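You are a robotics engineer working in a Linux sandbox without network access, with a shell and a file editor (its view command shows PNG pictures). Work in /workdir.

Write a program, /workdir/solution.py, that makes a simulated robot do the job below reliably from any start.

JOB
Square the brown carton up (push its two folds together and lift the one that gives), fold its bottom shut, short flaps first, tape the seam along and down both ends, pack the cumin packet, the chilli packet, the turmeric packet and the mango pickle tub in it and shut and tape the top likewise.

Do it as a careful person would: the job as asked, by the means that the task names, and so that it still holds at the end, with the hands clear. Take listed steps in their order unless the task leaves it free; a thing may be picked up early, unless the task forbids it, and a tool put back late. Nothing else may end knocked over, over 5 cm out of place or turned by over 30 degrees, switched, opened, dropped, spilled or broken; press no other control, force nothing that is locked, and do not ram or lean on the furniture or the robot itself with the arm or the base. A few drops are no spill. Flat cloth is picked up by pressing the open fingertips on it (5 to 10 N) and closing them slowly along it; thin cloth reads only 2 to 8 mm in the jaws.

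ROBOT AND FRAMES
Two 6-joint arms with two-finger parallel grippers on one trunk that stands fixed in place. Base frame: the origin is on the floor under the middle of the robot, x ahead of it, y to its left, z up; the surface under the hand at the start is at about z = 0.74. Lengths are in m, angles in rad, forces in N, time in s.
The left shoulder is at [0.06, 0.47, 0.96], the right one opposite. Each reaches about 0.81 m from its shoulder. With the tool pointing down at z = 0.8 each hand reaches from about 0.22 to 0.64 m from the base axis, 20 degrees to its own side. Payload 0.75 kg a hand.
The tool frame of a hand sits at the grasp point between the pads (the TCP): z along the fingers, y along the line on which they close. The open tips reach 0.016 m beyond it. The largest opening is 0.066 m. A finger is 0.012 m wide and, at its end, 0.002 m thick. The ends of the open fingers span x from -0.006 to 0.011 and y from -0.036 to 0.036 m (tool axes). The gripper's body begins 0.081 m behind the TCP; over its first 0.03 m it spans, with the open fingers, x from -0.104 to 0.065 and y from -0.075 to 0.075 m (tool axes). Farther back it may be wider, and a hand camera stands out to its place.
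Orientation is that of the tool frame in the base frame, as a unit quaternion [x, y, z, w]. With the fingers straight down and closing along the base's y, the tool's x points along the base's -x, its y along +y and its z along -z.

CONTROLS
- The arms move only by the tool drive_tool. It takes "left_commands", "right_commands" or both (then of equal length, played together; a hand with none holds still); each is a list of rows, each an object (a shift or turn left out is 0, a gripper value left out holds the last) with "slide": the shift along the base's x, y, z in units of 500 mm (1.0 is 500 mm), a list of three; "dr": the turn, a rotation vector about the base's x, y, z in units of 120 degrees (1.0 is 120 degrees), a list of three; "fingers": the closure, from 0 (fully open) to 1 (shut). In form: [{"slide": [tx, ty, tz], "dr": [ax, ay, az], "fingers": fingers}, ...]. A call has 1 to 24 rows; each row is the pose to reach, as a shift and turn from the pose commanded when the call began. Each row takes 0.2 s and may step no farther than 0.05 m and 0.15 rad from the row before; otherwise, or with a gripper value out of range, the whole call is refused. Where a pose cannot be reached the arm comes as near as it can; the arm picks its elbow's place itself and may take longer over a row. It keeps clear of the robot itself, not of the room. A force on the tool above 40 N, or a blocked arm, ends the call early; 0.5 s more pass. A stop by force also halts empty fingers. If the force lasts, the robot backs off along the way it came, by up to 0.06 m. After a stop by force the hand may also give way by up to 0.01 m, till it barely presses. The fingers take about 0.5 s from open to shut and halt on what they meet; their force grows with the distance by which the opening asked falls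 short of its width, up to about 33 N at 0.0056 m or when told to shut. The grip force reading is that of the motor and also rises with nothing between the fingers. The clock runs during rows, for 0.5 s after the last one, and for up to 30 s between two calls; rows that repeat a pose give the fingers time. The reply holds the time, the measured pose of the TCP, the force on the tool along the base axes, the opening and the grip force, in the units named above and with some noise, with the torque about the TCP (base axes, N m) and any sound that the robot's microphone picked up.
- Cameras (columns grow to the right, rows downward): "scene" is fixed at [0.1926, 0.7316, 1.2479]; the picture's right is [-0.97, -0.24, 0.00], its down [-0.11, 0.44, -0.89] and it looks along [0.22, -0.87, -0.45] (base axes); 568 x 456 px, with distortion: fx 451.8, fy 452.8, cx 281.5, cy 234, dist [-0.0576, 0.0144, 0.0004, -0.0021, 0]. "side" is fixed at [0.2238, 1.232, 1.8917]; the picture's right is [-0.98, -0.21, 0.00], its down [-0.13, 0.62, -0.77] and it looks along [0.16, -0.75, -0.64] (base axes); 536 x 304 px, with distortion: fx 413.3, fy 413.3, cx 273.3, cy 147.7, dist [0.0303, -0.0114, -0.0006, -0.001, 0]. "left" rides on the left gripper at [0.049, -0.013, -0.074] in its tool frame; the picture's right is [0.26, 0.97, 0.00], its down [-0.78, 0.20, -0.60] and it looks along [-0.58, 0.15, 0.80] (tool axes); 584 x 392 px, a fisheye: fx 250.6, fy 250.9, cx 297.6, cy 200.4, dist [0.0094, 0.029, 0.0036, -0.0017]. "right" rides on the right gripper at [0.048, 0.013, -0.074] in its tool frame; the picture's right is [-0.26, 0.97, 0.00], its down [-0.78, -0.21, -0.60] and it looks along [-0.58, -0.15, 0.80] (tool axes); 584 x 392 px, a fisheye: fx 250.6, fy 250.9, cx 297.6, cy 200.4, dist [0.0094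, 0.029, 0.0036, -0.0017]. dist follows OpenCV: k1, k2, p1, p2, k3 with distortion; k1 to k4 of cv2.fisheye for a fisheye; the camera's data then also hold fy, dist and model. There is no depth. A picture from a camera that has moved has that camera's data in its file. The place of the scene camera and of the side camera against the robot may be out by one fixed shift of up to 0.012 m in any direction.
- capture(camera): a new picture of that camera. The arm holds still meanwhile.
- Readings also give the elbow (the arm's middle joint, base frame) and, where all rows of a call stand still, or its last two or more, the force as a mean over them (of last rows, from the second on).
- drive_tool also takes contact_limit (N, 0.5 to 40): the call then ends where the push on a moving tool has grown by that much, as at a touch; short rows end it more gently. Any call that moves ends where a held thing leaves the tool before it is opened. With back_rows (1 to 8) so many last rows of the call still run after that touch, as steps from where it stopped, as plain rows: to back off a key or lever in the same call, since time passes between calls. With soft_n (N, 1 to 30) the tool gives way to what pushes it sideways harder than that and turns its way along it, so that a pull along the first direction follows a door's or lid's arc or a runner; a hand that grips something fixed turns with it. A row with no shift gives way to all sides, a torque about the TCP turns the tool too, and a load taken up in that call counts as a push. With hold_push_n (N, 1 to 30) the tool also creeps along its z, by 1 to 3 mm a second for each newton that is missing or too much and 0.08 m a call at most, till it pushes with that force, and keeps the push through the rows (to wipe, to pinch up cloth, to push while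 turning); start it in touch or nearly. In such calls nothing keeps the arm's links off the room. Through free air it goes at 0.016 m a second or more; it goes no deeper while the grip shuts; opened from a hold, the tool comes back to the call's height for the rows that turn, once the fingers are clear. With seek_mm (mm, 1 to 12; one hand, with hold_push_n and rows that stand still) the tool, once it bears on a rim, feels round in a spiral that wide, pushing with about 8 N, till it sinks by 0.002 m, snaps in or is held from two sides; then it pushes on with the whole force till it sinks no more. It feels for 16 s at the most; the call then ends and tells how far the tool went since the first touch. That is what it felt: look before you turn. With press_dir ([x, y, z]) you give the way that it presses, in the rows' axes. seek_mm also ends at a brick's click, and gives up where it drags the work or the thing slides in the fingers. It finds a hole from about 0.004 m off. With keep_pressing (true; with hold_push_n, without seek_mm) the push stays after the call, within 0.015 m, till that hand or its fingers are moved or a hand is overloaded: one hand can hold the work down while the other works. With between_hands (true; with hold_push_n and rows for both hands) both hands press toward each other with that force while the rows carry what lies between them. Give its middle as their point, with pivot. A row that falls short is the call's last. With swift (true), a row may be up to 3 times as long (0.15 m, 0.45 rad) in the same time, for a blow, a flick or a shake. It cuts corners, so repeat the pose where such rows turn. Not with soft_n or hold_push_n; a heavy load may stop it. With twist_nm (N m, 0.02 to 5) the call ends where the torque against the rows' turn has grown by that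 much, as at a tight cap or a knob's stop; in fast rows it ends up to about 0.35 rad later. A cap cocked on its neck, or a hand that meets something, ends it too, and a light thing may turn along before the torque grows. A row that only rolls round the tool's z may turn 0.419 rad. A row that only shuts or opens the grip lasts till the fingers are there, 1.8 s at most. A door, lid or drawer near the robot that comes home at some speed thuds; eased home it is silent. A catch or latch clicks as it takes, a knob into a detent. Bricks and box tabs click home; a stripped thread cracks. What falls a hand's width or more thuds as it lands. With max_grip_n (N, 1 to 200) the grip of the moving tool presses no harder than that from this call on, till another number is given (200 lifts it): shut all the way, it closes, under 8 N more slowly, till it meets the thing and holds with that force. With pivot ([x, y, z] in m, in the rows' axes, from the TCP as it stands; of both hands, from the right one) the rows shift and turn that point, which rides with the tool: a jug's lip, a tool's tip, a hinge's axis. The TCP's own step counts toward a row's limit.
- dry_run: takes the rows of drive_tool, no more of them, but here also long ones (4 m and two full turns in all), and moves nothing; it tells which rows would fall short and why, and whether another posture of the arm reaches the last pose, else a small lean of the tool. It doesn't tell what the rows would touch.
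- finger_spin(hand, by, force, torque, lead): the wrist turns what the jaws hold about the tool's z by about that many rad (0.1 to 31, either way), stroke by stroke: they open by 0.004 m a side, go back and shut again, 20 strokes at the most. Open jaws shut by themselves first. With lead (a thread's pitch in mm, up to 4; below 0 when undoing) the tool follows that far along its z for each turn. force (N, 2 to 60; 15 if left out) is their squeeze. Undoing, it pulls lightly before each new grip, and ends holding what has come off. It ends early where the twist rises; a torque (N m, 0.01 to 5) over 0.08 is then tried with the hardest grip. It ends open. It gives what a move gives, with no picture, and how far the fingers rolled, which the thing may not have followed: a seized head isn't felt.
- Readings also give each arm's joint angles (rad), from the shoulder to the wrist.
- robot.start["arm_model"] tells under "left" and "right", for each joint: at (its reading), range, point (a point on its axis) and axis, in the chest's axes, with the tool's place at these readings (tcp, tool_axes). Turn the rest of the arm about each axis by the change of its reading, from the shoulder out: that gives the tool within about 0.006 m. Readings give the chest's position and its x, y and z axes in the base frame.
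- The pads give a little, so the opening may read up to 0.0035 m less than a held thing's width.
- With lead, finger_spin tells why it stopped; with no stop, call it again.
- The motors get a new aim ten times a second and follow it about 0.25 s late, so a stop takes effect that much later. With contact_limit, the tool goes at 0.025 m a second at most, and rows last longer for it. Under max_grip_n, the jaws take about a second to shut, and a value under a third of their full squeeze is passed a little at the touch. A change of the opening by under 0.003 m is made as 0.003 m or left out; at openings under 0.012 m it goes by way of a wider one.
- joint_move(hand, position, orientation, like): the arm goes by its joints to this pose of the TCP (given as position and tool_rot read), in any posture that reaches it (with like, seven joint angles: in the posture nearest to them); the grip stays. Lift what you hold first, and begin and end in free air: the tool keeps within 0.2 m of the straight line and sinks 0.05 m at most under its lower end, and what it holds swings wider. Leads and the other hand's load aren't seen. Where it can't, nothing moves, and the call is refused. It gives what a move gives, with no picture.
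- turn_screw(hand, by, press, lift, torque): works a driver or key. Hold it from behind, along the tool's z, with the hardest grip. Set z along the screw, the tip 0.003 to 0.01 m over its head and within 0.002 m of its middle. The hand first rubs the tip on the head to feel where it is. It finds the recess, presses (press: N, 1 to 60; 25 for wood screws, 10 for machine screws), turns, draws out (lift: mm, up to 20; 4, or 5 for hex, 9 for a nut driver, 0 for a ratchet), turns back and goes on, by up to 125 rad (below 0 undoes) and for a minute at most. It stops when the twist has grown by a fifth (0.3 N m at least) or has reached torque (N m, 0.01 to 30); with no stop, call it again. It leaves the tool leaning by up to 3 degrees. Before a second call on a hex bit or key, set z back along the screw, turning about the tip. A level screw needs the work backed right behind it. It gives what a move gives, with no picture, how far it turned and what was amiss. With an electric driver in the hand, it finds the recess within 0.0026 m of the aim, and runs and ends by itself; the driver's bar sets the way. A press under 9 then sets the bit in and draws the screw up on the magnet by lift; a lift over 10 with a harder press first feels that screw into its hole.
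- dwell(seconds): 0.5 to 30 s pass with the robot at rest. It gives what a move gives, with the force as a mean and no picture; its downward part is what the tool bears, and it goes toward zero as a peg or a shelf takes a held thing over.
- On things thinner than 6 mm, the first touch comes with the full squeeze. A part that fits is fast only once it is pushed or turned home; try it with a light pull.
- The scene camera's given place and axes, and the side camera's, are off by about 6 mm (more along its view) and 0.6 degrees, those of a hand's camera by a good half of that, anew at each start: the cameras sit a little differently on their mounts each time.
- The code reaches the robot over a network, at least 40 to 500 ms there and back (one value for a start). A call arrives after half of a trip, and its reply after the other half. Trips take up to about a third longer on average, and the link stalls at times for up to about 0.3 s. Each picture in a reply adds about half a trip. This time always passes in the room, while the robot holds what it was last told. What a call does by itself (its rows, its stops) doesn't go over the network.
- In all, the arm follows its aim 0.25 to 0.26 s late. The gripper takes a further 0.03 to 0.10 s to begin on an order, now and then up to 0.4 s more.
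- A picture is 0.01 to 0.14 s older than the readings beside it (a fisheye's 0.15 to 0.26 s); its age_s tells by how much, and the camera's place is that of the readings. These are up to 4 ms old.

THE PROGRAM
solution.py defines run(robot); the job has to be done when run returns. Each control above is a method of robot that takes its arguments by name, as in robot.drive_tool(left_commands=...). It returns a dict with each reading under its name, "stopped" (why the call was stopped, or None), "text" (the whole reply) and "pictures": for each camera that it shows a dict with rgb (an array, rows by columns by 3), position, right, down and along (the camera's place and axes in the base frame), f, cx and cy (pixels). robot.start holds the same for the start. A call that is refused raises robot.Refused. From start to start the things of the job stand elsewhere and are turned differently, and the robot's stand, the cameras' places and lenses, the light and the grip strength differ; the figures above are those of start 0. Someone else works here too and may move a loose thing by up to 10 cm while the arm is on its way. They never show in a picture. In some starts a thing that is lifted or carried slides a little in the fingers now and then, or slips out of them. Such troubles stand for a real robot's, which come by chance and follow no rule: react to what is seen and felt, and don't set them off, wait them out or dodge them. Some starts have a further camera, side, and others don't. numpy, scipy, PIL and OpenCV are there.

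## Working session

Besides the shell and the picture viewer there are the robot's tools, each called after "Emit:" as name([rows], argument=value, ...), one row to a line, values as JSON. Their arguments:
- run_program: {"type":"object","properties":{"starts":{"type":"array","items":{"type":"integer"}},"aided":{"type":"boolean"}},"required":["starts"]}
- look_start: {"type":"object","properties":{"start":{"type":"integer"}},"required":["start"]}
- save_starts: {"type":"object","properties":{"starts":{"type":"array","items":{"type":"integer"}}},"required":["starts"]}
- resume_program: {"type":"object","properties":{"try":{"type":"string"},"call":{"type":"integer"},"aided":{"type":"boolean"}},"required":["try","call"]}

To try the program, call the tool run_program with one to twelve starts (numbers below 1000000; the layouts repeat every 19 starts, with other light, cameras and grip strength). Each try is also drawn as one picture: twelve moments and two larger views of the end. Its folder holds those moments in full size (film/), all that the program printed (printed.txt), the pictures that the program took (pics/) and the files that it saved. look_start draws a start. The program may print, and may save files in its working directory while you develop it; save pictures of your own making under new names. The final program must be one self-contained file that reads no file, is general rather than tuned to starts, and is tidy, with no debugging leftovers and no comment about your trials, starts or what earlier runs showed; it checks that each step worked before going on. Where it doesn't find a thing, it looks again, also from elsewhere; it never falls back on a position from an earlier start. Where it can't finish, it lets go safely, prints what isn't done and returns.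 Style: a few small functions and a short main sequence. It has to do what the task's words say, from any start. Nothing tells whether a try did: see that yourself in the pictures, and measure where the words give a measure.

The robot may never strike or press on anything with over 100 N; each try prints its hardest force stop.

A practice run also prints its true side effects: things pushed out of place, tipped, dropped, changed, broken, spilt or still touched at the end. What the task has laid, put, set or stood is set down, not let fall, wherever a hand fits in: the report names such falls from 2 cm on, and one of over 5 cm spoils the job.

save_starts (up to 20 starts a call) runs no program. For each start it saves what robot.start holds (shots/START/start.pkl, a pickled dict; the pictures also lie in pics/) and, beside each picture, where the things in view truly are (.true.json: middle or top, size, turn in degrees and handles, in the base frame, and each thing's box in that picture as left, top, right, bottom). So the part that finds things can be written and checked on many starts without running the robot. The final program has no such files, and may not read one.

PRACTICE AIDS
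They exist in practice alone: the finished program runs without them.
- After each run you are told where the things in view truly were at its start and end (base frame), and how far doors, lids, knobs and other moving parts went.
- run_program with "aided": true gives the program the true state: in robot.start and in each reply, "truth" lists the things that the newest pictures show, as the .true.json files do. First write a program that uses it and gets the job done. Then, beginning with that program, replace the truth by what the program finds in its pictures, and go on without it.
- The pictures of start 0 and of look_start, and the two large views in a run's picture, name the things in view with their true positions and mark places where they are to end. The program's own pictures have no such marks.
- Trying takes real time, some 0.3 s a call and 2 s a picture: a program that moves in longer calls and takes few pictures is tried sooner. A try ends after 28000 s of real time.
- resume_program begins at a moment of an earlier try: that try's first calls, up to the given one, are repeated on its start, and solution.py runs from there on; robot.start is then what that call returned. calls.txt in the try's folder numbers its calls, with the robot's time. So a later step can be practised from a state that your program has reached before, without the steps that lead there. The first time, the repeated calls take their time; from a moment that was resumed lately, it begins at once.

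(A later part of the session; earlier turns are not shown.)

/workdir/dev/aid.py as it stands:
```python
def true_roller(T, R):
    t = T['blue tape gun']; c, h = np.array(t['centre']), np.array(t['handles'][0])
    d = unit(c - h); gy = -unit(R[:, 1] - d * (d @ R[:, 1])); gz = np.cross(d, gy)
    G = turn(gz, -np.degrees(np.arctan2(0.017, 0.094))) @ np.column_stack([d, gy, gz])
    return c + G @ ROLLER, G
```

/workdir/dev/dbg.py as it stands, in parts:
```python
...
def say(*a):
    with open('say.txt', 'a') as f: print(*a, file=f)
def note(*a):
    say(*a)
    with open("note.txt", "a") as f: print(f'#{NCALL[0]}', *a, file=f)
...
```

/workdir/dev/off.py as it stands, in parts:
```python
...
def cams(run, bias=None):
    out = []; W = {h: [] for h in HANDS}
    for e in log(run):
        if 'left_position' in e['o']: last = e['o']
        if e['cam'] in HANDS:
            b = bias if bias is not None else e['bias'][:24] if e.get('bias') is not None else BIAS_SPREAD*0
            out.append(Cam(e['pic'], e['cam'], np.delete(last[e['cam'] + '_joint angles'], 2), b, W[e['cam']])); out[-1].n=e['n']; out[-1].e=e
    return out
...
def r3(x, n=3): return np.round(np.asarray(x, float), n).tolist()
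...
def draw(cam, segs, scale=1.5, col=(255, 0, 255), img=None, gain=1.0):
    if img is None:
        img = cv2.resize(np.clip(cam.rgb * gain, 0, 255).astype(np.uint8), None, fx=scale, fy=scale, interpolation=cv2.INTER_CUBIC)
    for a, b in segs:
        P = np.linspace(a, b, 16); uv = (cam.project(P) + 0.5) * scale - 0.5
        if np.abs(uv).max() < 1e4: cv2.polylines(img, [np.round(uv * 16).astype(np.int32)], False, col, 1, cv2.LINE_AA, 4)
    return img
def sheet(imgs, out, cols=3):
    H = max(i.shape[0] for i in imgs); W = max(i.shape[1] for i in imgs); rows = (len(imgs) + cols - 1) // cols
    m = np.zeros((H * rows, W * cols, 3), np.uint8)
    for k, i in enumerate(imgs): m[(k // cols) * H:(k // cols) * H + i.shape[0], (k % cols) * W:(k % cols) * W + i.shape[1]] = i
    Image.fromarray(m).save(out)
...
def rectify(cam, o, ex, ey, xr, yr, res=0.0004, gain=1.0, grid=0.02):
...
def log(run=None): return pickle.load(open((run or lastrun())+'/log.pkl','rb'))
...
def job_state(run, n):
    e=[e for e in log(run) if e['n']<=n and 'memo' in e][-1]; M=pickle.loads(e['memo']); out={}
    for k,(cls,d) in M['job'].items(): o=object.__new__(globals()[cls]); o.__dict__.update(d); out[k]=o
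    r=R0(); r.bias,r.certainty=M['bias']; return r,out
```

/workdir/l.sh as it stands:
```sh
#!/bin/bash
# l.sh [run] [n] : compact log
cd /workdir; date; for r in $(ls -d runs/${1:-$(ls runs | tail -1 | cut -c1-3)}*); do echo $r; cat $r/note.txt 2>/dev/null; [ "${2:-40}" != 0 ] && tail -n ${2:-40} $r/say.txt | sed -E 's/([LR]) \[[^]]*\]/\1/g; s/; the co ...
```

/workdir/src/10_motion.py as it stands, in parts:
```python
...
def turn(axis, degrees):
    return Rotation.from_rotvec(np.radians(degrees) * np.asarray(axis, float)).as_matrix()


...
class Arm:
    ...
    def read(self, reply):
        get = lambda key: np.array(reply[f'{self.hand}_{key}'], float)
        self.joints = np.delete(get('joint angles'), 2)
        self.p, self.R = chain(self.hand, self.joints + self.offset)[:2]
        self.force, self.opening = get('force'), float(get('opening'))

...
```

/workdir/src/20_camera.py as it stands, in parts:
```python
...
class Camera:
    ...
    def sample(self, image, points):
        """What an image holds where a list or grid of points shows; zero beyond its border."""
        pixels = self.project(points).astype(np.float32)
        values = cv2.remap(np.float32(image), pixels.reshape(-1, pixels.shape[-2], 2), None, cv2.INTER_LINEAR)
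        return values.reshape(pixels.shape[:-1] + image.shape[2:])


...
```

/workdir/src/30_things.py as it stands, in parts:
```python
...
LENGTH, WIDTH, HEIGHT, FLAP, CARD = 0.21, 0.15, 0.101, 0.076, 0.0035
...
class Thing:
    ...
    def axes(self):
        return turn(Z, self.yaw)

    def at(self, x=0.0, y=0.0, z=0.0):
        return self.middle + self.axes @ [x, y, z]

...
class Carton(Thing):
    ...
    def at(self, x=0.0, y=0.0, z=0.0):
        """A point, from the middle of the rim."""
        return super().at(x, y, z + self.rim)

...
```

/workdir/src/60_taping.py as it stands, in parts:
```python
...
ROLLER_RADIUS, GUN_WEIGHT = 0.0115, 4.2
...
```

Emit:
run_program(starts=[4,1,6,18,3,7], aided=true)

```text
start 4: the program ran to its end; ended at 563 s after 267 calls; force stops 0; side effects: none; picture: runs/054_start4/film.png
truly, at the start (base frame, m): brown carton middle [0.324, 0.039, 0.742], turned -80.0 degrees; cumin packet middle [0.566, 0.149, 0.758], turned -139.0 degrees; brown carton inside top [0.28, 0.032, 0.818], turned -80.0 degrees; chilli packet middle [0.566, 0.027, 0.758], turned -84.0 degrees; turmeric packet middle [0.535, -0.048, 0.758], turned -87.0 degrees; mango pickle tub middle [0.61, -0.126, 0.774], turned 177.0 degrees; brown carton back wall middle [0.349, -0.108, 0.751], turned to 178.0 degrees (shut 90.0, open 0.0); brown carton back bottom flap middle [0.261, -0.123, 0.751], turned to 0.0 degrees (shut 90.0, open 0.0); brown carton back top flap middle [0.437, -0.093, 0.751], turned to 0.0 degrees (shut 90.0, open 0.0); brown carton front bottom flap middle [0.236, 0.024, 0.742], turned to 0.0 degrees (shut 90.0, open 0.0); brown carton left wall middle [0.319, 0.069, 0.748], turned to 2.0 degrees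 (shut 90.0, open 0.0); brown carton left bottom flap middle [0.235, 0.055, 0.748], turned to 0.0 degrees (shut 90.0, open 0.0); brown carton front top flap middle [0.411, 0.054, 0.742], turned to 0.0 degrees (shut 90.0, open 0.0); blue tape gun middle [0.453, -0.262, 0.769], turned -3.0 degrees; brown carton left top flap middle [0.402, 0.083, 0.748], turned to 0.0 degrees (shut 90.0, open 0.0)
truly, at the end (base frame, m): brown carton middle [0.334, 0.088, 0.866], turned 166.0 degrees; cumin packet middle [0.566, 0.149, 0.758], turned -139.0 degrees; brown carton inside top [0.315, 0.013, 0.911], turned 166.0 degrees; chilli packet middle [0.566, 0.027, 0.758], turned -84.0 degrees; turmeric packet middle [0.535, -0.048, 0.758], turned -87.0 degrees; mango pickle tub middle [0.61, -0.126, 0.774], turned 177.0 degrees; brown carton left bottom flap middle [0.38, -0.003, 0.913], turned to 90.0 degrees (shut 90.0, open 0.0); brown carton left wall middle [0.417, -0.013, 0.866], turned to 88.9 degrees (shut 90.0, open 0.0); brown carton back bottom flap middle [0.303, -0.024, 0.917], turned to 90.2 degrees (shut 90.0, open 0.0); brown carton back wall middle [0.293, -0.061, 0.866], turned to 91.1 degrees (shut 90.0, open 0.0); brown carton front bottom flap middle [0.324, 0.051, 0.917], turned to 90.3 degrees (shut 90.0, open 0.0); brown carton left top flap middle [0.417, -0.013, 0.782], turned to 0.0 degrees (shut 90.0, open 0.0); brown carton right bottom flap middle [0.247, 0.03, 0.913], turned to 90.0 degrees (shut 90.0, open 0.0); brown carton back top flap middle [0.294, -0.06, 0.778], turned to 1.2 degrees (shut 90.0, open 0.0); brown carton front top flap middle [0.334, 0.087, 0.778], turned to 1.4 degrees (shut 90.0, open 0.0); blue tape gun middle [0.452,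 -0.295, 0.77], turned -4.0 degrees
truly, parts that move: brown carton back wall turns from 90 (shut) to 0 (open) degrees: 178 at the start, 45 to 178 on the way, 91.1 at the end; brown carton back bottom flap turns from 90 (shut) to 0 (open) degrees: 0 at the start, -0.9 to 90.3 on the way, 90.2 at the end; brown carton back top flap turns from 90 (shut) to 0 (open) degrees: 0 at the start, -0.6 to 4.8 on the way, 1.2 at the end; brown carton front bottom flap turns from 90 (shut) to 0 (open) degrees: 0 at the start, -1.3 to 90.3 on the way, 90.3 at the end; brown carton left wall turns from 90 (shut) to 0 (open) degrees: 2 at the start, 2 to 135 on the way, 88.9 at the end; brown carton left bottom flap turns from 90 (shut) to 0 (open) degrees: 0 at the start, 0 to 132.7 on the way, 90 at the end; brown carton front top flap turns from 90 (shut) to 0 (open) degrees: 0 at the start, -2.3 to 2.5 on the way, 1.4 at the end; brown carton left top flap turns from 90 (shut) to 0 (open) degrees: 0 at the start, 0 to 0 on the way, 0 at the end
Failed('could not tape the seam')

start 1: the program ran to its end; ended at 604 s after 270 calls; force stops 0; side effects: none; picture: runs/054_start1/film.png
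truly, at the start (base frame, m): brown carton middle [0.385, 0.07, 0.742], turned -90.0 degrees; cumin packet middle [0.585, 0.12, 0.758], turned -87.0 degrees; brown carton inside top [0.34, 0.07, 0.818], turned -90.0 degrees; chilli packet middle [0.585, 0.037, 0.758], turned -89.0 degrees; turmeric packet middle [0.585, -0.047, 0.758], turned -93.0 degrees; mango pickle tub middle [0.578, -0.144, 0.774], turned -76.0 degrees; brown carton back bottom flap middle [0.296, -0.08, 0.751], turned to 0.0 degrees (shut 90.0, open 0.0); brown carton back wall middle [0.385, -0.08, 0.751], turned to 178.0 degrees (shut 90.0, open 0.0); brown carton right bottom flap middle [0.3, -0.11, 0.744], turned to -0.0 degrees (shut 90.0, open 0.0); brown carton right wall middle [0.385, -0.11, 0.744], turned to 2.0 degrees (shut 90.0, open 0.0); brown carton back top flap middle [0.474, -0.08, 0.751], turned to 0.0 degrees (shut 90.0, open 0.0); blue tape gun middle [0.419, -0.267, 0.769], turned 0.0 degrees; brown carton front bottom flap middle [0.296, 0.07, 0.742], turned to 0.0 degrees (shut 90.0, open 0.0); brown carton left bottom flap middle [0.3, 0.1, 0.748], turned to 0.0 degrees (shut 90.0, open 0.0); brown carton left wall middle [0.385, 0.1, 0.748], turned to 2.0 degrees (shut 90.0, open 0.0); brown carton front top flap middle [0.474, 0.07, 0.742], turned to 0.0 degrees (shut 90.0, open 0.0)
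truly, at the end (base frame, m): brown carton middle [0.342, 0.088, 0.866], turned 167.0 degrees; cumin packet middle [0.585, 0.12, 0.758], turned -87.0 degrees; brown carton inside top [0.324, 0.013, 0.911], turned 167.0 degrees; chilli packet middle [0.585, 0.037, 0.758], turned -89.0 degrees; turmeric packet middle [0.585, -0.047, 0.758], turned -93.0 degrees; mango pickle tub middle [0.578, -0.144, 0.774], turned -76.0 degrees; brown carton left bottom flap middle [0.39, -0.001, 0.913], turned to 90.0 degrees (shut 90.0, open 0.0); brown carton left wall middle [0.427, -0.011, 0.866], turned to 88.6 degrees (shut 90.0, open 0.0); brown carton back bottom flap middle [0.312, -0.024, 0.917], turned to 90.2 degrees (shut 90.0, open 0.0); brown carton back wall middle [0.304, -0.061, 0.866], turned to 91.4 degrees (shut 90.0, open 0.0); brown carton front bottom flap middle [0.333, 0.051, 0.917], turned to 90.3 degrees (shut 90.0, open 0.0); brown carton left top flap middle [0.427, -0.011, 0.782], turned to 0.0 degrees (shut 90.0, open 0.0); brown carton right bottom flap middle [0.256, 0.028, 0.913], turned to 90.0 degrees (shut 90.0, open 0.0); brown carton back top flap middle [0.304, -0.06, 0.778], turned to 1.2 degrees (shut 90.0, open 0.0); brown carton front top flap middle [0.342, 0.087, 0.778], turned to 0.5 degrees (shut 90.0, open 0.0); brown carton right wall middle [0.219, 0.038, 0.866], turned to 88.6 degrees (shut 90.0, open 0.0)
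truly, parts that move: brown carton back bottom flap turns from 90 (shut) to 0 (open) degrees: 0 at the start, -0.9 to 90.3 on the way, 90.2 at the end; brown carton back wall turns from 90 (shut) to 0 (open) degrees: 178 at the start, 45 to 178 on the way, 91.4 at the end; brown carton right bottom flap turns from 90 (shut) to 0 (open) degrees: -0 at the start, -0 to 133.7 on the way, 90 at the end; brown carton right wall turns from 90 (shut) to 0 (open) degrees: 2 at the start, 2 to 135 on the way, 88.6 at the end; brown carton back top flap turns from 90 (shut) to 0 (open) degrees: 0 at the start, -0.1 to 3.7 on the way, 1.2 at the end; brown carton front bottom flap turns from 90 (shut) to 0 (open) degrees: 0 at the start, -1 to 90.3 on the way, 90.3 at the end; brown carton left bottom flap turns from 90 (shut) to 0 (open) degrees: 0 at the start, 0 to 131.4 on the way, 90 at the end; brown carton left wall turns from 90 (shut) to 0 (open) degrees: 2 at the start, 2 to 135 on the way, 88.6 at the end
Failed('could not tape the seam')

start 6: the program ran to its end; ended at 611 s after 274 calls; force stops 0; side effects: none; picture: runs/054_start6/film.png
truly, at the start (base frame, m): cumin packet middle [0.656, 0.211, 0.758], turned -87.0 degrees; brown carton inside top [0.337, 0.165, 0.818], turned -86.0 degrees; chilli packet middle [0.622, 0.136, 0.758], turned -97.0 degrees; turmeric packet middle [0.589, 0.006, 0.758], turned -173.0 degrees; mango pickle tub middle [0.582, 0.294, 0.774], turned 81.0 degrees; brown carton left wall middle [0.38, 0.198, 0.748], turned to 2.0 degrees (shut 90.0, open 0.0); brown carton left top flap middle [0.464, 0.204, 0.748], turned to 0.0 degrees (shut 90.0, open 0.0); brown carton left bottom flap middle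 [0.295, 0.192, 0.748], turned to 0.0 degrees (shut 90.0, open 0.0); brown carton back bottom flap middle [0.303, 0.013, 0.751], turned to 0.0 degrees (shut 90.0, open 0.0); brown carton front top flap middle [0.47, 0.174, 0.742], turned to 0.0 degrees (shut 90.0, open 0.0); brown carton front bottom flap middle [0.293, 0.162, 0.742], turned to 0.0 degrees (shut 90.0, open 0.0); brown carton back wall middle [0.392, 0.019, 0.751], turned to 178.0 degrees (shut 90.0, open 0.0); brown carton back top flap middle [0.48, 0.024, 0.751], turned to 0.0 degrees (shut 90.0, open 0.0); blue tape gun middle [0.464, -0.166, 0.769], turned 3.0 degrees
truly, at the end (base frame, m): brown carton middle [0.283, 0.179, 0.866], turned -179.0 degrees; cumin packet middle [0.656, 0.211, 0.758], turned -87.0 degrees; brown carton inside top [0.284, 0.102, 0.911], turned -179.0 degrees; chilli packet middle [0.622, 0.136, 0.758], turned -97.0 degrees; turmeric packet middle [0.589, 0.006, 0.758], turned -173.0 degrees; mango pickle tub middle [0.582, 0.294, 0.774], turned 81.0 degrees; brown carton left bottom flap middle [0.351, 0.103, 0.913], turned to 90.0 degrees (shut 90.0, open 0.0); brown carton back bottom flap middle [0.283, 0.063, 0.917], turned to 90.1 degrees (shut 90.0, open 0.0); brown carton back wall middle [0.283, 0.025, 0.866], turned to 90.7 degrees (shut 90.0, open 0.0); brown carton left wall middle [0.39, 0.103, 0.866], turned to 89.3 degrees (shut 90.0, open 0.0); brown carton front bottom flap middle [0.283, 0.141, 0.917], turned to 90.3 degrees (shut 90.0, open 0.0); brown carton back top flap middle [0.283, 0.025, 0.778], turned to 0.5 degrees (shut 90.0, open 0.0); brown carton left top flap middle [0.39, 0.103, 0.782], turned to 0.0 degrees (shut 90.0, open 0.0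); brown carton right bottom flap middle [0.214, 0.101, 0.913], turned to 90.0 degrees (shut 90.0, open 0.0); brown carton right wall middle [0.176, 0.1, 0.866], turned to 89.3 degrees (shut 90.0, open 0.0); blue tape gun middle [0.478, -0.194, 0.77], turned 4.0 degrees
truly, parts that move: brown carton left wall turns from 90 (shut) to 0 (open) degrees: 2 at the start, 2 to 135 on the way, 89.3 at the end; brown carton left top flap turns from 90 (shut) to 0 (open) degrees: 0 at the start, 0 to 0 on the way, 0 at the end; brown carton left bottom flap turns from 90 (shut) to 0 (open) degrees: 0 at the start, 0 to 133 on the way, 90 at the end; brown carton back bottom flap turns from 90 (shut) to 0 (open) degrees: 0 at the start, -0.9 to 90.3 on the way, 90.1 at the end; brown carton front top flap turns from 90 (shut) to 0 (open) degrees: 0 at the start, -1.7 to 2.6 on the way, -0.2 at the end; brown carton front bottom flap turns from 90 (shut) to 0 (open) degrees: 0 at the start, -1.7 to 90.3 on the way, 90.3 at the end; brown carton back wall turns from 90 (shut) to 0 (open) degrees: 178 at the start, 45 to 178 on the way, 90.7 at the end; brown carton back top flap turns from 90 (shut) to 0 (open) degrees: 0 at the start, -0.4 to 3.6 on the way, 0.5 at the end
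Failed('could not tape the seam')

start 18: the program ran to its end; ended at 554 s after 268 calls; force stops 0; side effects: parcel back bottom is still touched; parcel front bottom is still touched; picture: runs/054_start18/film.png
truly, at the start (base frame, m): cumin packet middle [0.578, 0.107, 0.758], turned -21.0 degrees; brown carton inside top [0.34, 0.02, 0.818], turned -90.0 degrees; chilli packet middle [0.585, -0.013, 0.758], turned -89.0 degrees; turmeric packet middle [0.555, -0.17, 0.758], turned -172.0 degrees; mango pickle tub middle [0.634, -0.178, 0.774], turned -35.0 degrees; brown carton back bottom flap middle [0.296, -0.13, 0.751], turned to 0.0 degrees (shut 90.0, open 0.0); brown carton back wall middle [0.385, -0.13, 0.751], turned to 178.0 degrees (shut 90.0, open 0.0); brown carton right bottom flap middle [0.3, -0.16, 0.744], turned to -0.0 degrees (shut 90.0, open 0.0); brown carton right wall middle [0.385, -0.16, 0.744], turned to 2.0 degrees (shut 90.0, open 0.0); brown carton back top flap middle [0.474, -0.13, 0.751], turned to 0.0 degrees (shut 90.0, open 0.0); brown carton left bottom flap middle [0.3, 0.05, 0.748], turned to 0.0 degrees (shut 90.0, open 0.0); brown carton front bottom flap middle [0.296, 0.02, 0.742], turned to 0.0 degrees (shut 90.0, open 0.0); brown carton left wall middle [0.385, 0.05, 0.748], turned to 2.0 degrees (shut 90.0, open 0.0); blue tape gun middle [0.419, -0.317, 0.769], turned 0.0 degrees; brown carton front top flap middle [0.474, 0.02, 0.742], turned to 0.0 degrees (shut 90.0, open 0.0); brown carton left top flap middle [0.47, 0.05, 0.748], turned to 0.0 degrees (shut 90.0, open 0.0)
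truly, at the end (base frame, m): brown carton middle [0.283, 0.116, 0.866], turned -179.0 degrees; cumin packet middle [0.578, 0.107, 0.758], turned -21.0 degrees; brown carton inside top [0.284, 0.039, 0.911], turned -179.0 degrees; chilli packet middle [0.585, -0.013, 0.758], turned -89.0 degrees; turmeric packet middle [0.555, -0.17, 0.758], turned -172.0 degrees; mango pickle tub middle [0.634, -0.178, 0.774], turned -35.0 degrees; brown carton right bottom flap middle [0.215, 0.038, 0.913], turned to 90.0 degrees (shut 90.0, open 0.0); brown carton right wall middle [0.177, 0.038, 0.866], turned to 89.6 degrees (shut 90.0, open 0.0); brown carton back bottom flap middle [0.283, 0.0, 0.917], turned to 90.3 degrees (shut 90.0, open 0.0); brown carton front bottom flap middle [0.283, 0.078, 0.917], turned to 90.3 degrees (shut 90.0, open 0.0); brown carton back wall middle [0.284, -0.038, 0.866], turned to 90.4 degrees (shut 90.0, open 0.0); brown carton left bottom flap middle [0.352, 0.04, 0.913], turned to 90.0 degrees (shut 90.0, open 0.0); brown carton back top flap middle [0.284, -0.036, 0.778], turned to 2.5 degrees (shut 90.0, open 0.0); brown carton front top flap middle [0.283, 0.117, 0.778], turned to -1.8 degrees (shut 90.0, open 0.0); brown carton left wall middle [0.39, 0.04, 0.866], turned to 89.6 degrees (shut 90.0, open 0.0); blue tape gun middle [0.413, -0.346, 0.77], turned -2.0 degrees
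truly, parts that move: brown carton back bottom flap turns from 90 (shut) to 0 (open) degrees: 0 at the start, -0.4 to 90.3 on the way, 90.3 at the end; brown carton back wall turns from 90 (shut) to 0 (open) degrees: 178 at the start, 45 to 178 on the way, 90.4 at the end; brown carton right bottom flap turns from 90 (shut) to 0 (open) degrees: -0 at the start, -0 to 133.4 on the way, 90 at the end; brown carton right wall turns from 90 (shut) to 0 (open) degrees: 2 at the start, 2 to 135 on the way, 89.6 at the end; brown carton back top flap turns from 90 (shut) to 0 (open) degrees: 0 at the start, -1.5 to 3.9 on the way, 2.5 at the end; brown carton left bottom flap turns from 90 (shut) to 0 (open) degrees: 0 at the start, 0 to 130.3 on the way, 90 at the end; brown carton front bottom flap turns from 90 (shut) to 0 (open) degrees: 0 at the start, -1.1 to 90.3 on the way, 90.3 at the end; brown carton left wall turns from 90 (shut) to 0 (open) degrees: 2 at the start, 2 to 135 on the way, 89.6 at the end
fold the first long flap: stopped in row 6 (right hand): the arm was blocked; the commanded pose is now the measured one
Failed('the right hand cannot reach [0.441 0.052 1.124]')

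start 3: the program ran to its end; ended at 539 s after 271 calls; force stops 0; side effects: none; picture: runs/054_start3/film.png
truly, at the start (base frame, m): brown carton middle [0.395, 0.065, 0.742], turned -116.0 degrees; cumin packet middle [0.609, 0.124, 0.758], turned -64.0 degrees; brown carton inside top [0.354, 0.084, 0.818], turned -116.0 degrees; chilli packet middle [0.612, 0.04, 0.758], turned -90.0 degrees; turmeric packet middle [0.612, -0.037, 0.758], turned -84.0 degrees; mango pickle tub middle [0.64, -0.13, 0.774], turned 52.0 degrees; brown carton back wall middle [0.329, -0.07, 0.751], turned to 178.0 degrees (shut 90.0, open 0.0); brown carton back top flap middle [0.409, -0.109, 0.751], turned to 0.0 degrees (shut 90.0, open 0.0); brown carton right bottom flap middle [0.24, -0.06, 0.744], turned to -0.0 degrees (shut 90.0, open 0.0); brown carton back bottom flap middle [0.249, -0.032, 0.751], turned to 0.0 degrees (shut 90.0, open 0.0); blue tape gun middle [0.421, -0.26, 0.769], turned 4.0 degrees; brown carton left bottom flap middle [0.331, 0.129, 0.748], turned to 0.0 degrees (shut 90.0, open 0.0); brown carton front bottom flap middle [0.315, 0.103, 0.742], turned to 0.0 degrees (shut 90.0, open 0.0); brown carton front top flap middle [0.475, 0.026, 0.742], turned to 0.0 degrees (shut 90.0, open 0.0); brown carton left wall middle [0.408, 0.092, 0.748], turned to 2.0 degrees (shut 90.0, open 0.0); brown carton left top flap middle [0.484, 0.055, 0.748], turned to 0.0 degrees (shut 90.0, open 0.0)
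truly, at the end (base frame, m): brown carton middle [0.341, 0.095, 0.866], turned 167.0 degrees; cumin packet middle [0.609, 0.124, 0.758], turned -64.0 degrees; brown carton inside top [0.324, 0.02, 0.911], turned 167.0 degrees; chilli packet middle [0.612, 0.04, 0.758], turned -90.0 degrees; turmeric packet middle [0.612, -0.037, 0.758], turned -84.0 degrees; mango pickle tub middle [0.64, -0.13, 0.774], turned 52.0 degrees; brown carton left bottom flap middle [0.388, 0.007, 0.913], turned to 90.0 degrees (shut 90.0, open 0.0); brown carton left wall middle [0.425, -0.003, 0.866], turned to 87.4 degrees (shut 90.0, open 0.0); brown carton back bottom flap middle [0.309, -0.016, 0.917], turned to 90.2 degrees (shut 90.0, open 0.0); brown carton back wall middle [0.301, -0.053, 0.866], turned to 92.6 degrees (shut 90.0, open 0.0); brown carton front bottom flap middle [0.333, 0.058, 0.917], turned to 90.3 degrees (shut 90.0, open 0.0); brown carton left top flap middle [0.425, -0.003, 0.782], turned to 0.0 degrees (shut 90.0, open 0.0); brown carton right bottom flap middle [0.254, 0.034, 0.913], turned to 90.0 degrees (shut 90.0, open 0.0); brown carton back top flap middle [0.301, -0.053, 0.778], turned to 1.1 degrees (shut 90.0, open 0.0); brown carton front top flap middle [0.341, 0.094, 0.778], turned to 1.0 degrees (shut 90.0, open 0.0); brown carton right wall middle [0.217, 0.044, 0.866], turned to 87.4 degrees (shut 90.0, open 0.0)
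truly, parts that move: brown carton back wall turns from 90 (shut) to 0 (open) degrees: 178 at the start, 45 to 178 on the way, 92.6 at the end; brown carton back top flap turns from 90 (shut) to 0 (open) degrees: 0 at the start, -0.2 to 3.3 on the way, 1.1 at the end; brown carton right bottom flap turns from 90 (shut) to 0 (open) degrees: -0 at the start, -0 to 132.7 on the way, 90 at the end; brown carton back bottom flap turns from 90 (shut) to 0 (open) degrees: 0 at the start, -0.6 to 90.3 on the way, 90.2 at the end; brown carton left bottom flap turns from 90 (shut) to 0 (open) degrees: 0 at the start, 0 to 130.8 on the way, 90 at the end; brown carton front bottom flap turns from 90 (shut) to 0 (open) degrees: 0 at the start, -0.9 to 90.3 on the way, 90.3 at the end; brown carton front top flap turns from 90 (shut) to 0 (open) degrees: 0 at the start, -1.4 to 2.5 on the way, 1 at the end; brown carton left wall turns from 90 (shut) to 0 (open) degrees: 2 at the start, 2 to 135 on the way, 87.4 at the end
Failed('could not tape the seam')

start 7: the program ran to its end; ended at 542 s after 269 calls; force stops 0; side effects: none; picture: runs/054_start7/film.png
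truly, at the start (base frame, m): brown carton middle [0.385, 0.17, 0.742], turned -90.0 degrees; cumin packet middle [0.66, 0.272, 0.758], turned 174.0 degrees; brown carton inside top [0.34, 0.17, 0.818], turned -90.0 degrees; chilli packet middle [0.571, 0.189, 0.758], turned -115.0 degrees; turmeric packet middle [0.636, 0.065, 0.758], turned 107.0 degrees; mango pickle tub middle [0.633, -0.111, 0.774], turned 52.0 degrees; mister bottle middle [0.34, -0.688, 0.81], turned -90.0 degrees; mister pump middle [0.36, -0.835, 0.817], turned -90.0 degrees; mister board middle [0.325, -0.75, 0.786], turned -90.0 degrees; brown carton left wall middle [0.385, 0.2, 0.748], turned to 2.0 degrees (shut 90.0, open 0.0); brown carton left top flap middle [0.47, 0.2, 0.748], turned to 0.0 degrees (shut 90.0, open 0.0); brown carton left bottom flap middle [0.3, 0.2, 0.748], turned to 0.0 degrees (shut 90.0, open 0.0); orange tray middle [0.535, -0.75, 0.757], turned -90.0 degrees; brown carton front top flap middle [0.474, 0.17, 0.742], turned to 0.0 degrees (shut 90.0, open 0.0); brown carton front bottom flap middle [0.296, 0.17, 0.742], turned to 0.0 degrees (shut 90.0, open 0.0); duster middle [0.483, -0.434, 0.76], its own corners [[0.441, -0.471, 0.744], [0.397, -0.413, 0.756], [0.572, -0.41, 0.744], [0.546, -0.47, 0.745]], 24% lying open
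truly, at the end (base frame, m): brown carton middle [0.282, 0.182, 0.866], turned -177.0 degrees; cumin packet middle [0.66, 0.272, 0.758], turned 174.0 degrees; brown carton inside top [0.287, 0.106, 0.911], turned -177.0 degrees; chilli packet middle [0.571, 0.189, 0.758], turned -115.0 degrees; turmeric packet middle [0.636, 0.065, 0.758], turned 107.0 degrees; mango pickle tub middle [0.633, -0.111, 0.774], turned 52.0 degrees; brown carton back bottom flap middle [0.282, 0.067, 0.917], turned to 90.1 degrees (shut 90.0, open 0.0); brown carton back wall middle [0.284, 0.029, 0.866], turned to 92.6 degrees (shut 90.0, open 0.0); brown carton left bottom flap middle [0.352, 0.111, 0.913], turned to 90.0 degrees (shut 90.0, open 0.0); brown carton left wall middle [0.39, 0.111, 0.866], turned to 87.4 degrees (shut 90.0, open 0.0); brown carton front bottom flap middle [0.284, 0.144, 0.917], turned to 90.3 degrees (shut 90.0, open 0.0); brown carton back top flap middle [0.284, 0.029, 0.778], turned to 0.8 degrees (shut 90.0, open 0.0); brown carton right bottom flap middle [0.215, 0.1, 0.913], turned to 90.0 degrees (shut 90.0, open 0.0); brown carton left top flap middle [0.39, 0.111, 0.782], turned to -0.0 degrees (shut 90.0, open 0.0); brown carton right wall middle [0.177, 0.1, 0.866], turned to 87.4 degrees (shut 90.0, open 0.0); blue tape gun middle [0.417, -0.206, 0.77], turned 3.0 degrees
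truly, parts that move: brown carton left wall turns from 90 (shut) to 0 (open) degrees: 2 at the start, 2 to 135 on the way, 87.4 at the end; brown carton left top flap turns from 90 (shut) to 0 (open) degrees: 0 at the start, -0.1 to 0 on the way, -0 at the end; brown carton left bottom flap turns from 90 (shut) to 0 (open) degrees: 0 at the start, 0 to 133.7 on the way, 90 at the end; brown carton front top flap turns from 90 (shut) to 0 (open) degrees: 0 at the start, -1.5 to 1.9 on the way, -0.5 at the end; brown carton front bottom flap turns from 90 (shut) to 0 (open) degrees: 0 at the start, -0.8 to 90.4 on the way, 90.3 at the end; brown carton back bottom flap turns from 90 (shut) to 0 (open) degrees: 0 at the start, -0.7 to 90.3 on the way, 90.1 at the end; brown carton back wall turns from 90 (shut) to 0 (open) degrees: 178 at the start, 45 to 178 on the way, 92.6 at the end; brown carton back top flap turns from 90 (shut) to 0 (open) degrees: 0 at the start, -0.6 to 4.4 on the way, 0.8 at the end
Failed('could not tape the seam')
```

```bash
cd /workdir; ./l.sh 054_start18 0 | grep -v -E 'rip|snap' | cut -c1-170; for s in 4 6 7; do echo == $s; grep -E 'is_taped|EXC|stopped|=====' runs/054_start$s/note.txt | cut -c1-120|tr '\n' ';'; done; grep -h fold_long runs/054_start3/say.txt | cut -c1-170
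rm -f tmp/a.png; cat > tmp/t2.py <<'E'
exec(open('/workdir/dev/off.py').read())
ims=[]
for s in (4,1,3,6):
    run=f'/workdir/runs/054_start{s}'; n=[int(l.split()[0][1:]) for l in open(run+'/note.txt') if 'is_taped' in l][0]
    C=[c for c in cams(run) if c.n in(n-1,n)]; r,J=job_state(run,n); box=J['box']; wall=LENGTH/2+CARD
    for c in C:
        ims.append(draw(c,[(box.at(a,-0.03,u),box.at(a,0.03,u)) for a,u in [(wall,-0.025),(-wall,-0.025),(0,0.004)]],0.7,gain=1.4))
        print(s,c.hand,[r3(np.sort(c.sample(c.tint,[box.at(a,y,u) for y in np.linspace(-0.03,0.03,21)])[:,0])[12],2) for a,u in [(wall,-0.025),(-wall,-0.025),(0,0.004)]])
sheet(ims,'/workdir/tmp/a.png',4)
E
python3 tmp/t2.py
```

```text
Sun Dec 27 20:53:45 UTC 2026
runs/054_start18
#0 ===== 0 square the carton up 0s
#3 carton ok [0.57, 0.93] [366,17,-4] vs expected [16,-83,-4] err [-19,-3,-4]  2 
#31 calibrated [0.389, 0.02, 0.19, 2.211] 0.96 [-2,-2,1,0,0,0,0,0,0,-1,0,1] [0,0,2,0,0,0,3,0,0,-9,-2,-1]
#34 tape NOT FOUND [0.33, 0.0] [450,0,0] vs expected [0,0,0]    
#37 tape ok [0.62, 0.91] [419,-316,-1] vs expected [-31,-316,-1] err [0,1,-1]   
#45 carton ok [0.9, 0.98] [330,43,-1] vs expected [-5,4,-1] err [3,1,0]  2 
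#80 carton ok [0.93, 0.95] [330,53,0] vs expected [-1,11,1] err [3,1,0]  88 
#92 carton ok [0.7, 0.96] [325,51,90] vs expected [-10,13,0] err [8,0,1] [0,0,0,0]  
#92 ===== 1 fold the bottom shut 145s
#100 carton ok [0.69, 0.98] [321,54,89] vs expected [-4,2,-1] err [5,1,0] [0,76,0,76]  lb=78 rb=80
#111 fold_far_flap  stopped in row 6 (right hand): the arm was blocked; the commanded pose is now the measured one
#117 carton ok [0.95, 0.69] [320,54,89] vs expected [-1,1,0] err [6,-1,0] [0,76,0,76]  bb=41 lb=85
#134 carton ok [0.93, 0.93] [317,44,87] vs expected [-4,-11,-2] err [5,0,1] [42,88,0,88]  bb=48 rb=86
#145 carton ok [0.92, 0.93] [324,-5,-14] vs expected [4,-5,1] err [3,0,1] [42,88,0,88]  bb=47 rb=86
#155 carton ok [0.9, 0.92] [328,1,-14] vs expected [5,5,0] err [5,1,1] [52,88,52,88]  bb=53 fb=52
#155 ===== 2 tape the bottom 292s
#158 tape ok [0.74, 0.84] [425,-318,2] vs expected [6,-2,3]    
#162 tape ok [0.89, 0.69] [420,-317,1] vs expected [-5,1,-1] err [1,0,1]   
#196 carton ok [0.89, 0.97] [328,4,-13] vs expected [0,4,1] err [4,1,1] [90,90,90,90]  
#199 is_taped False
#202 tape ok [0.78, 0.89] [422,-345,-1] vs expected [3,1,0]    
#206 tape ok [0.92, 0.74] [419,-347,-2] vs expected [-4,-2,-1] err [3,-1,1]   
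#240 carton ok [0.96, 0.98] [287,42,1] vs expected [-41,38,14] err [4,0,0] [90,90,90,90]  
#243 is_taped False
#246 tape ok [0.72, 0.88] [424,-347,-1] vs expected [5,-1,0] err [6,1,2]   
#250 tape ok [0.91, 0.71] [421,-349,-2] vs expected [-4,-2,-1] err [3,-1,1]   
#268 EXC Failed('the right hand cannot reach [0.441 0.052 1.124]') ['steps', 'tape_bottom', 'tape', 'ensure', '<lambda>', 'tape_seam', 'roll_tape', 'roll', 'go', 'move', 
== 4
#0 ===== 0 square the carton up 0s;#89 ===== 1 fold the bottom shut 146s;#135 ===== 2 tape the bottom 258s;#179 is_taped False;#223 is_taped False;#267 is_taped False;#267 EXC Failed('could not tape the seam') ['steps', 'tape_bottom', 'tape', 'ensure'];== 6
#0 ===== 0 square the carton up 0s;#88 ===== 1 fold the bottom shut 155s;#142 ===== 2 tape the bottom 296s;#186 is_taped False;#230 is_taped False;#274 is_taped False;#274 EXC Failed('could not tape the seam') ['steps', 'tape_bottom', 'tape', 'ensure'];== 7
#0 ===== 0 square the carton up 0s;#88 ===== 1 fold the bottom shut 140s;#134 ===== 2 tape the bottom 248s;#179 is_taped False;#224 is_taped False;#269 is_taped False;#269 EXC Failed('could not tape the seam') ['steps', 'tape_bottom', 'tape', 'ensure'];#130 226s fold_long_flaps L[351,136,1039] e[2,0,-3] 1d F[1,-1,5] o0 R[282,-114,1035] e[0,0,1] 0d F[0,1,4] o66 C[338,80,866] 166 90 bb=41 lb=84  
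#131 227s fold_long_flaps L[344,112,992] e[0,0,0] 0d F[2,0,5] o0 R[289,-90,971] e[0,-1,0] 0d F[1,1,4] o66 C[338,80,866] 166 90 bb=41 lb=84  
#132 230s fold_long_flaps R[300,-48,916] e[1,3,0] 1d F[2,1,23] o66 C[341,88,866] 166 90   
#133 233s fold_long_flaps L[323,37,936] e[0,0,-2] 0d F[1,-1,8] o0 R[300,-48,916] e[1,4,0] 1d F[-1,0,22] o66 C[341,88,866] 166 90   
#134 234s fold_long_flaps L[323,37,936] e[-1,0,-2] 1d F[1,0,13] o0 R[300,-48,916] e[1,4,1] 1d F[1,-2,14] o66 C[341,88,866] 166 90   
#136 243s fold_long_flaps L[341,100,1015] e[0,1,0] 0d F[2,-2,-5] o0 R[282,-114,997] e[-1,2,1] 0d F[4,9,0] o66 C[342,85,866] 166 90 bb=53 fb=52  
4 left [1.19, 1.16, 1.18]
4 right [0.54, -0.19, 0.76]
1 left [1.18, 1.02, 1.18]
1 right [0.52, -0.18, 0.75]
3 left [1.16, 1.15, 1.14]
3 right [0.52, -0.19, 0.76]
6 left [1.08, 1.07, 1.12]
6 right [0.55, 0.36, 0.83]
```

View /workdir/tmp/a.png

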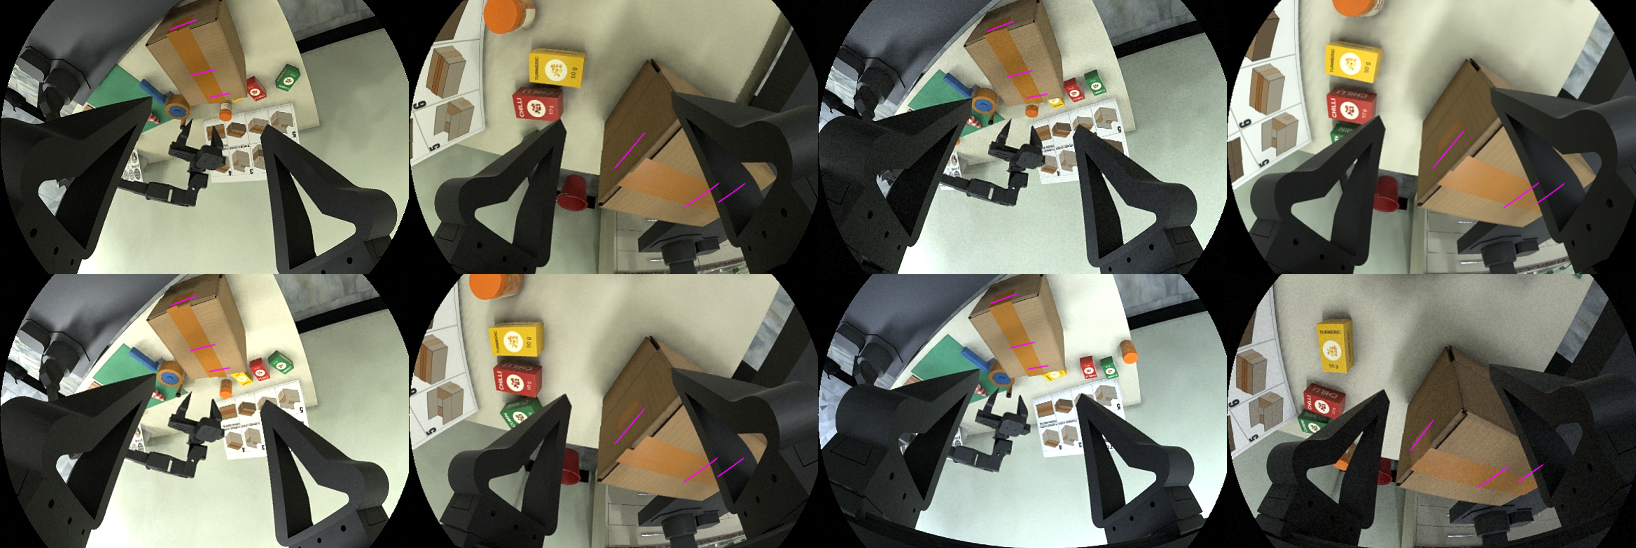

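```bash
cd /workdir; rm -f tmp/a.png; cat > tmp/t2.py <<'E'
exec(open('/workdir/dev/off.py').read())
ims=[]; w=[]
for s in (4,1,3,6,7,18):
    run=f'/workdir/runs/054_start{s}'; n=[int(l.split()[0][1:]) for l in open(run+'/note.txt') if 'is_taped' in l][0]
    C=[c for c in cams(run) if c.n in(n-1,n)]; r,J=job_state(run,n); box=J['box']; wall=LENGTH/2+CARD
    for c,sg in zip(C,(-1,1)):
        ims.append(rectify(c,box.at(sg*wall),box.axes[:,1]*sg,-Z,(-0.08,0.08),(-0.01,0.1),0.0006,gain=2.0,grid=0))
    c=C[1]; P=np.array([[box.at(wall,y,-z) for y in np.linspace(-0.06,0.06,13)] for z in (0.015,0.025,0.035)])
    print(s,np.int32(100*c.sample(c.tint,P)[...,0].mean(0)), np.int32(c.sample(c.light,P).mean(0)), np.int32(1000*box.axes.T@(c.p-box.at(wall))))
sheet(ims[::2]+ims[1::2],'/workdir/tmp/a.png',6)
E
python3 tmp/t2.py; sed -n '/^#10[1-9]/,/^#114/p' runs/054_start18/say.txt | cut -c1-190
```

```text
4 [54 55 52 56 53 53 52 53 52 53 53 50 50] [57 58 58 57 59 60 59 61 61 61 60 62 64] [  76 -106  109]
1 [51 51 51 52 57 55 54 54 52 51 50 51 50] [71 69 68 70 73 72 73 72 70 70 71 71 72] [  74 -102  109]
3 [52 52 51 52 57 54 53 53 53 51 51 50 51] [65 67 66 65 69 71 70 68 68 69 68 67 68] [  78 -108  112]
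6 [55 49 51 52 66 57 55 50 53 52 49 48 47] [52 55 54 53 64 69 70 72 71 61 60 60 62] [  62 -140  116]
7 [48 50 48 49 49 47 48 47 47 47 47 47 43] [56 56 56 56 57 58 58 57 58 59 59 59 60] [  58 -149  111]
18 [54 55 53 53 53 55 54 52 54 54 52 52 51] [76 75 74 75 75 77 77 77 77 78 79 79 80] [  74 -108  107]
#102 176s fold_far_flap L[290,54,1032] e[1,0,-2] 0d F[-6,10,-4] o66 R[394,-135,972] e[-1,2,-4] 1d F[1,2,3] o66 C[239,54,866] -91 90 lb=78 rb=80  
#103 178s fold_far_flap L[290,54,977] e[1,0,-1] 0d F[1,0,3] o66 R[395,-85,972] e[0,-1,2] 0d F[-8,-5,2] o66 C[239,54,866] -91 90 lb=78 rb=80  
#104 180s fold_far_flap L[290,54,914] e[-1,-1,1] 0d F[0,1,5] o66 C[239,55,866] -91 90 lb=104 rb=104  
#105 181s fold_far_flap R[396,-47,972] e[1,-1,0] 1d F[-9,-6,2] o66 C[239,55,866] -91 90 lb=105 rb=105  
#106 182s fold_far_flap R[396,-47,972] e[2,0,0] 0d F[-8,-6,4] o2 C[240,55,866] -90 90 lb=105 rb=105  
#107 185s fold_far_flap R[357,-46,955] e[2,-1,3] 1d F[4,1,6] o2 C[239,55,866] -91 90 bb=42 lb=105 rb=106  
#108 186s fold_far_flap L[290,54,1022] e[-3,-2,-1] 0d F[1,-2,-4] o66 C[238,55,866] -91 90 bb=42 lb=86  
#109 188s fold_far_flap R[342,-46,928] e[2,0,5] 2d F[3,0,8] o2 C[239,56,867] -91 90 bb=74  
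#111 196s fold_far_flap R[357,-46,955] e[0,1,0] 0d F[-1,-1,1] o2 C[237,57,866] -91 90 bb=45 lb=86  stopped in row 6 (right hand): the arm was blocked; the commanded pose is now the measured 
fold_far_flap  stopped in row 6 (right hand): the arm was blocked; the commanded pose is now the measured one
#112 197s withdraw L[286,53,1026] e[-1,0,2] 0d F[2,-1,1] o66 R[357,-45,955] e[1,0,2] 0d F[1,0,-6] o66 C[237,57,866] -91 90 bb=41 lb=85  
#113 199s draw_back L[283,53,1068] e[-1,0,-6] 1d F[-5,12,-8] o66 C[237,57,866] -91 90 bb=41 lb=85  
#114 201s draw_back R[358,-85,1020] e[1,0,-1] 0d F[-2,0,-6] o66 C[237,57,866] -91 90 bb=41 lb=85  
```

View /workdir/tmp/a.png

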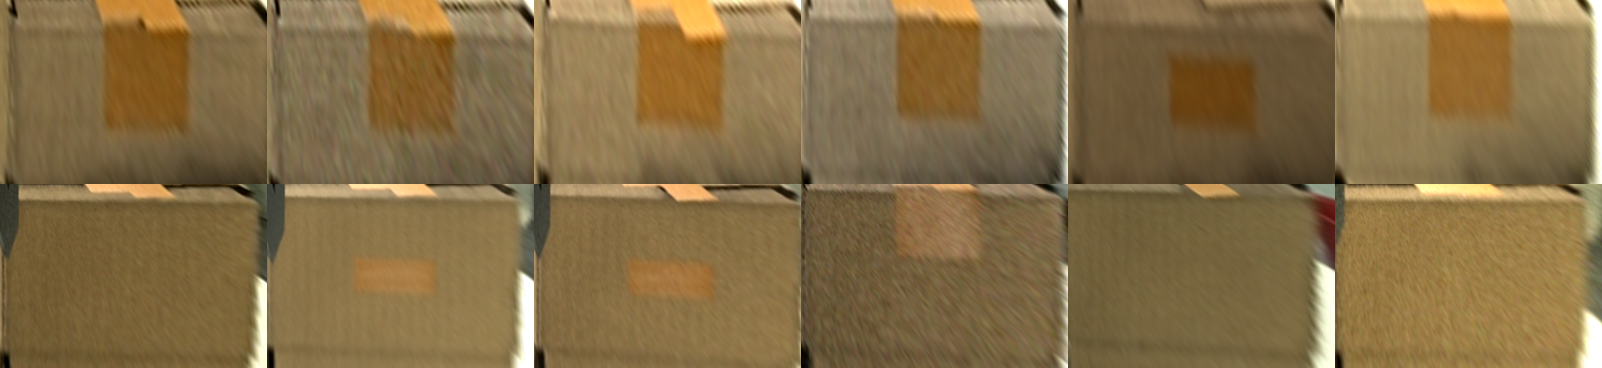

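```bash
cd /workdir; for s in 4 1 3 6 7 18; do echo "== $s"; grep -E '^#[0-9]+ [0-9]+s roll_tape' runs/054_start$s/say.txt | head -12 | tail -11 | sed -E 's/^#[0-9]+ [0-9]+s roll_tape R\[[^]]*\] //; s/ o2. C.* (16[0-9]|17[0-9]) 9[01]//; s/[bf]t=-?[0-9]+//g; s/rip,? ?/r/g; s/ +/ /g; s/ [0-9]d / /' | tr '\n' '|'; echo; done
python3 - <<'E'
exec(open('/workdir/dev/off.py').read()); exec(open('/workdir/dev/aid.py').read())
for s in (4,1,3,6,7,18):
    run=f'/workdir/runs/054_start{s}'; N=[int(l.split()[0][1:]) for l in open(run+'/say.txt') if l[0]=='#' and 'roll_tape' in l][1:7]; out=''
    for e in log(run):
        if e['n'] in N:
            T=e['TRUTH']; f,b=T['brown carton'],T['back wall']; c=(np.array(f['centre'])+b['centre'])/2; A=turn(Z,f['yaw']+180)
            p,G=true_roller(T,e['state']['right']['R']); l=A.T@(p-c); out+=f" {np.int32(1000*(l-[LENGTH/2+CARD+ROLLER_RADIUS,0,HEIGHT/2])).tolist()}{'' if T['blue tape gun']['n']==e['n'] else '?'}"
    print(s,out.replace(', ',','))
E
```

```text
== 4
e[-2,1,3] F[-9,-7,-5] |e[-3,4,-9] F[18,8,-4] |e[-4,5,-4] F[4,-2,-11] |e[-5,6,2] F[-9,-8,-12] |e[-4,6,-7] F[16,12,1] |e[8,-6,0] F[9,6,9] rr|e[5,-2,-7] F[2,-11,-1] rrrrr|e[4,-2,-5] F[-1,1,0] |e[13,-3,-5] F[-4,3,1] rr|e[3,-2,-5] F[4,-12,-6] snap |e[3,-3,-7] F[0,1,-10] |
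== 1
e[4,-2,1] F[-14,-10,-8] |e[-3,3,-7] F[17,10,-2] |e[-6,6,3] F[3,0,-9] r|e[-9,8,3] F[-10,-7,-11] |e[-7,6,-5] F[17,12,0] |e[4,-3,-1] F[10,7,8] snap, rr|e[3,-2,-4] F[2,-10,0] rrrr|e[1,-2,-3] F[-2,2,0] |e[12,-3,-2] F[-4,2,0] rr|e[2,-2,-3] F[3,-12,-6] snap |e[1,-1,-6] F[-1,1,-10] |
== 3
e[0,1,-1] F[-14,-11,-7] |e[-2,5,-5] F[16,9,-3] |e[-4,6,1] F[3,-3,-9] r|e[-6,6,5] F[-13,-11,-12] |e[-5,6,-6] F[15,11,0] |e[6,-3,0] F[10,7,8] snap, rr|e[5,-1,-3] F[4,-11,0] rrrr|e[3,-1,-1] F[-1,1,1] |e[14,-1,-1] F[-6,4,2] rr|e[3,-2,0] F[3,-13,-6] snap |e[2,-1,-4] F[-1,2,-11] |
== 6
e[3,0,2] F[-8,-8,-6] |e[-4,5,-10] F[16,9,-5] |e[-13,11,9] F[-8,-11,-7] rr|e[-10,7,5] F[-15,-15,-13] |e[-7,8,-6] F[18,18,3] |e[5,-2,1] F[9,8,9] r|e[3,-1,-6] F[2,-12,0] rrrrr|e[1,-1,-3] F[-1,1,1] |e[14,-1,-4] F[-5,2,1] rr|e[0,0,-2] F[3,-14,-6] snap |e[1,1,-5] F[0,-4,-10] |
== 7
e[1,0,0] F[-16,-15,-9] |e[-5,5,-6] F[22,14,-2] |e[-9,8,9] F[-12,-16,-11] |e[-7,6,6] F[-8,-7,-8] |e[-5,6,-2] F[20,18,4] |e[8,-4,4] F[10,8,11] rr|e[4,-1,-7] F[3,-13,-2] rrrr|e[2,-1,0] F[-1,2,0] |e[20,-2,-1] F[-2,-1,-1] snap, r|e[2,-2,-2] F[3,-15,-6] |e[2,0,-6] F[0,-7,-10] snap |
== 18
e[1,-1,0] F[-14,-9,-8] |e[-2,5,-5] F[20,8,-3] |e[-5,5,4] F[-4,-6,-11] |e[-7,6,5] F[-13,-9,-13] |e[-3,5,1] F[18,10,3] |e[7,-3,9] F[9,4,12] rr|e[4,0,-4] F[2,-11,-1] rrrr|e[1,0,-1] F[-1,2,1] r|e[12,0,-1] F[-5,3,1] r|e[2,0,-1] F[2,-12,-5] |e[1,0,-4] F[-1,2,-11] snap |
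4  [16,7,-38] [1,5,-50] [0,9,-4] [-4,12,26] [-19,8,15] [-62,3,13]
1  [23,4,-40] [1,6,-48] [-1,13,4] [-7,13,29] [-24,11,19] [-68,6,14]
3  [18,1,-43] [0,0,-48] [0,4,2] [-4,6,28] [-20,4,17] [-62,0,14]
6  [23,0,-45] [0,0,-55] [-7,9,8] [-5,5,26] [-21,5,14] [-64,1,14]
7  [20,10,-48] [1,12,-55] [-1,19,4] [-4,18,25] [-19,14,14] [-59,9,14]
18  [16,7,-51] [0,9,-56] [1,12,-4] [-5,14,19] [-17,14,14] [-59,8,13]
```

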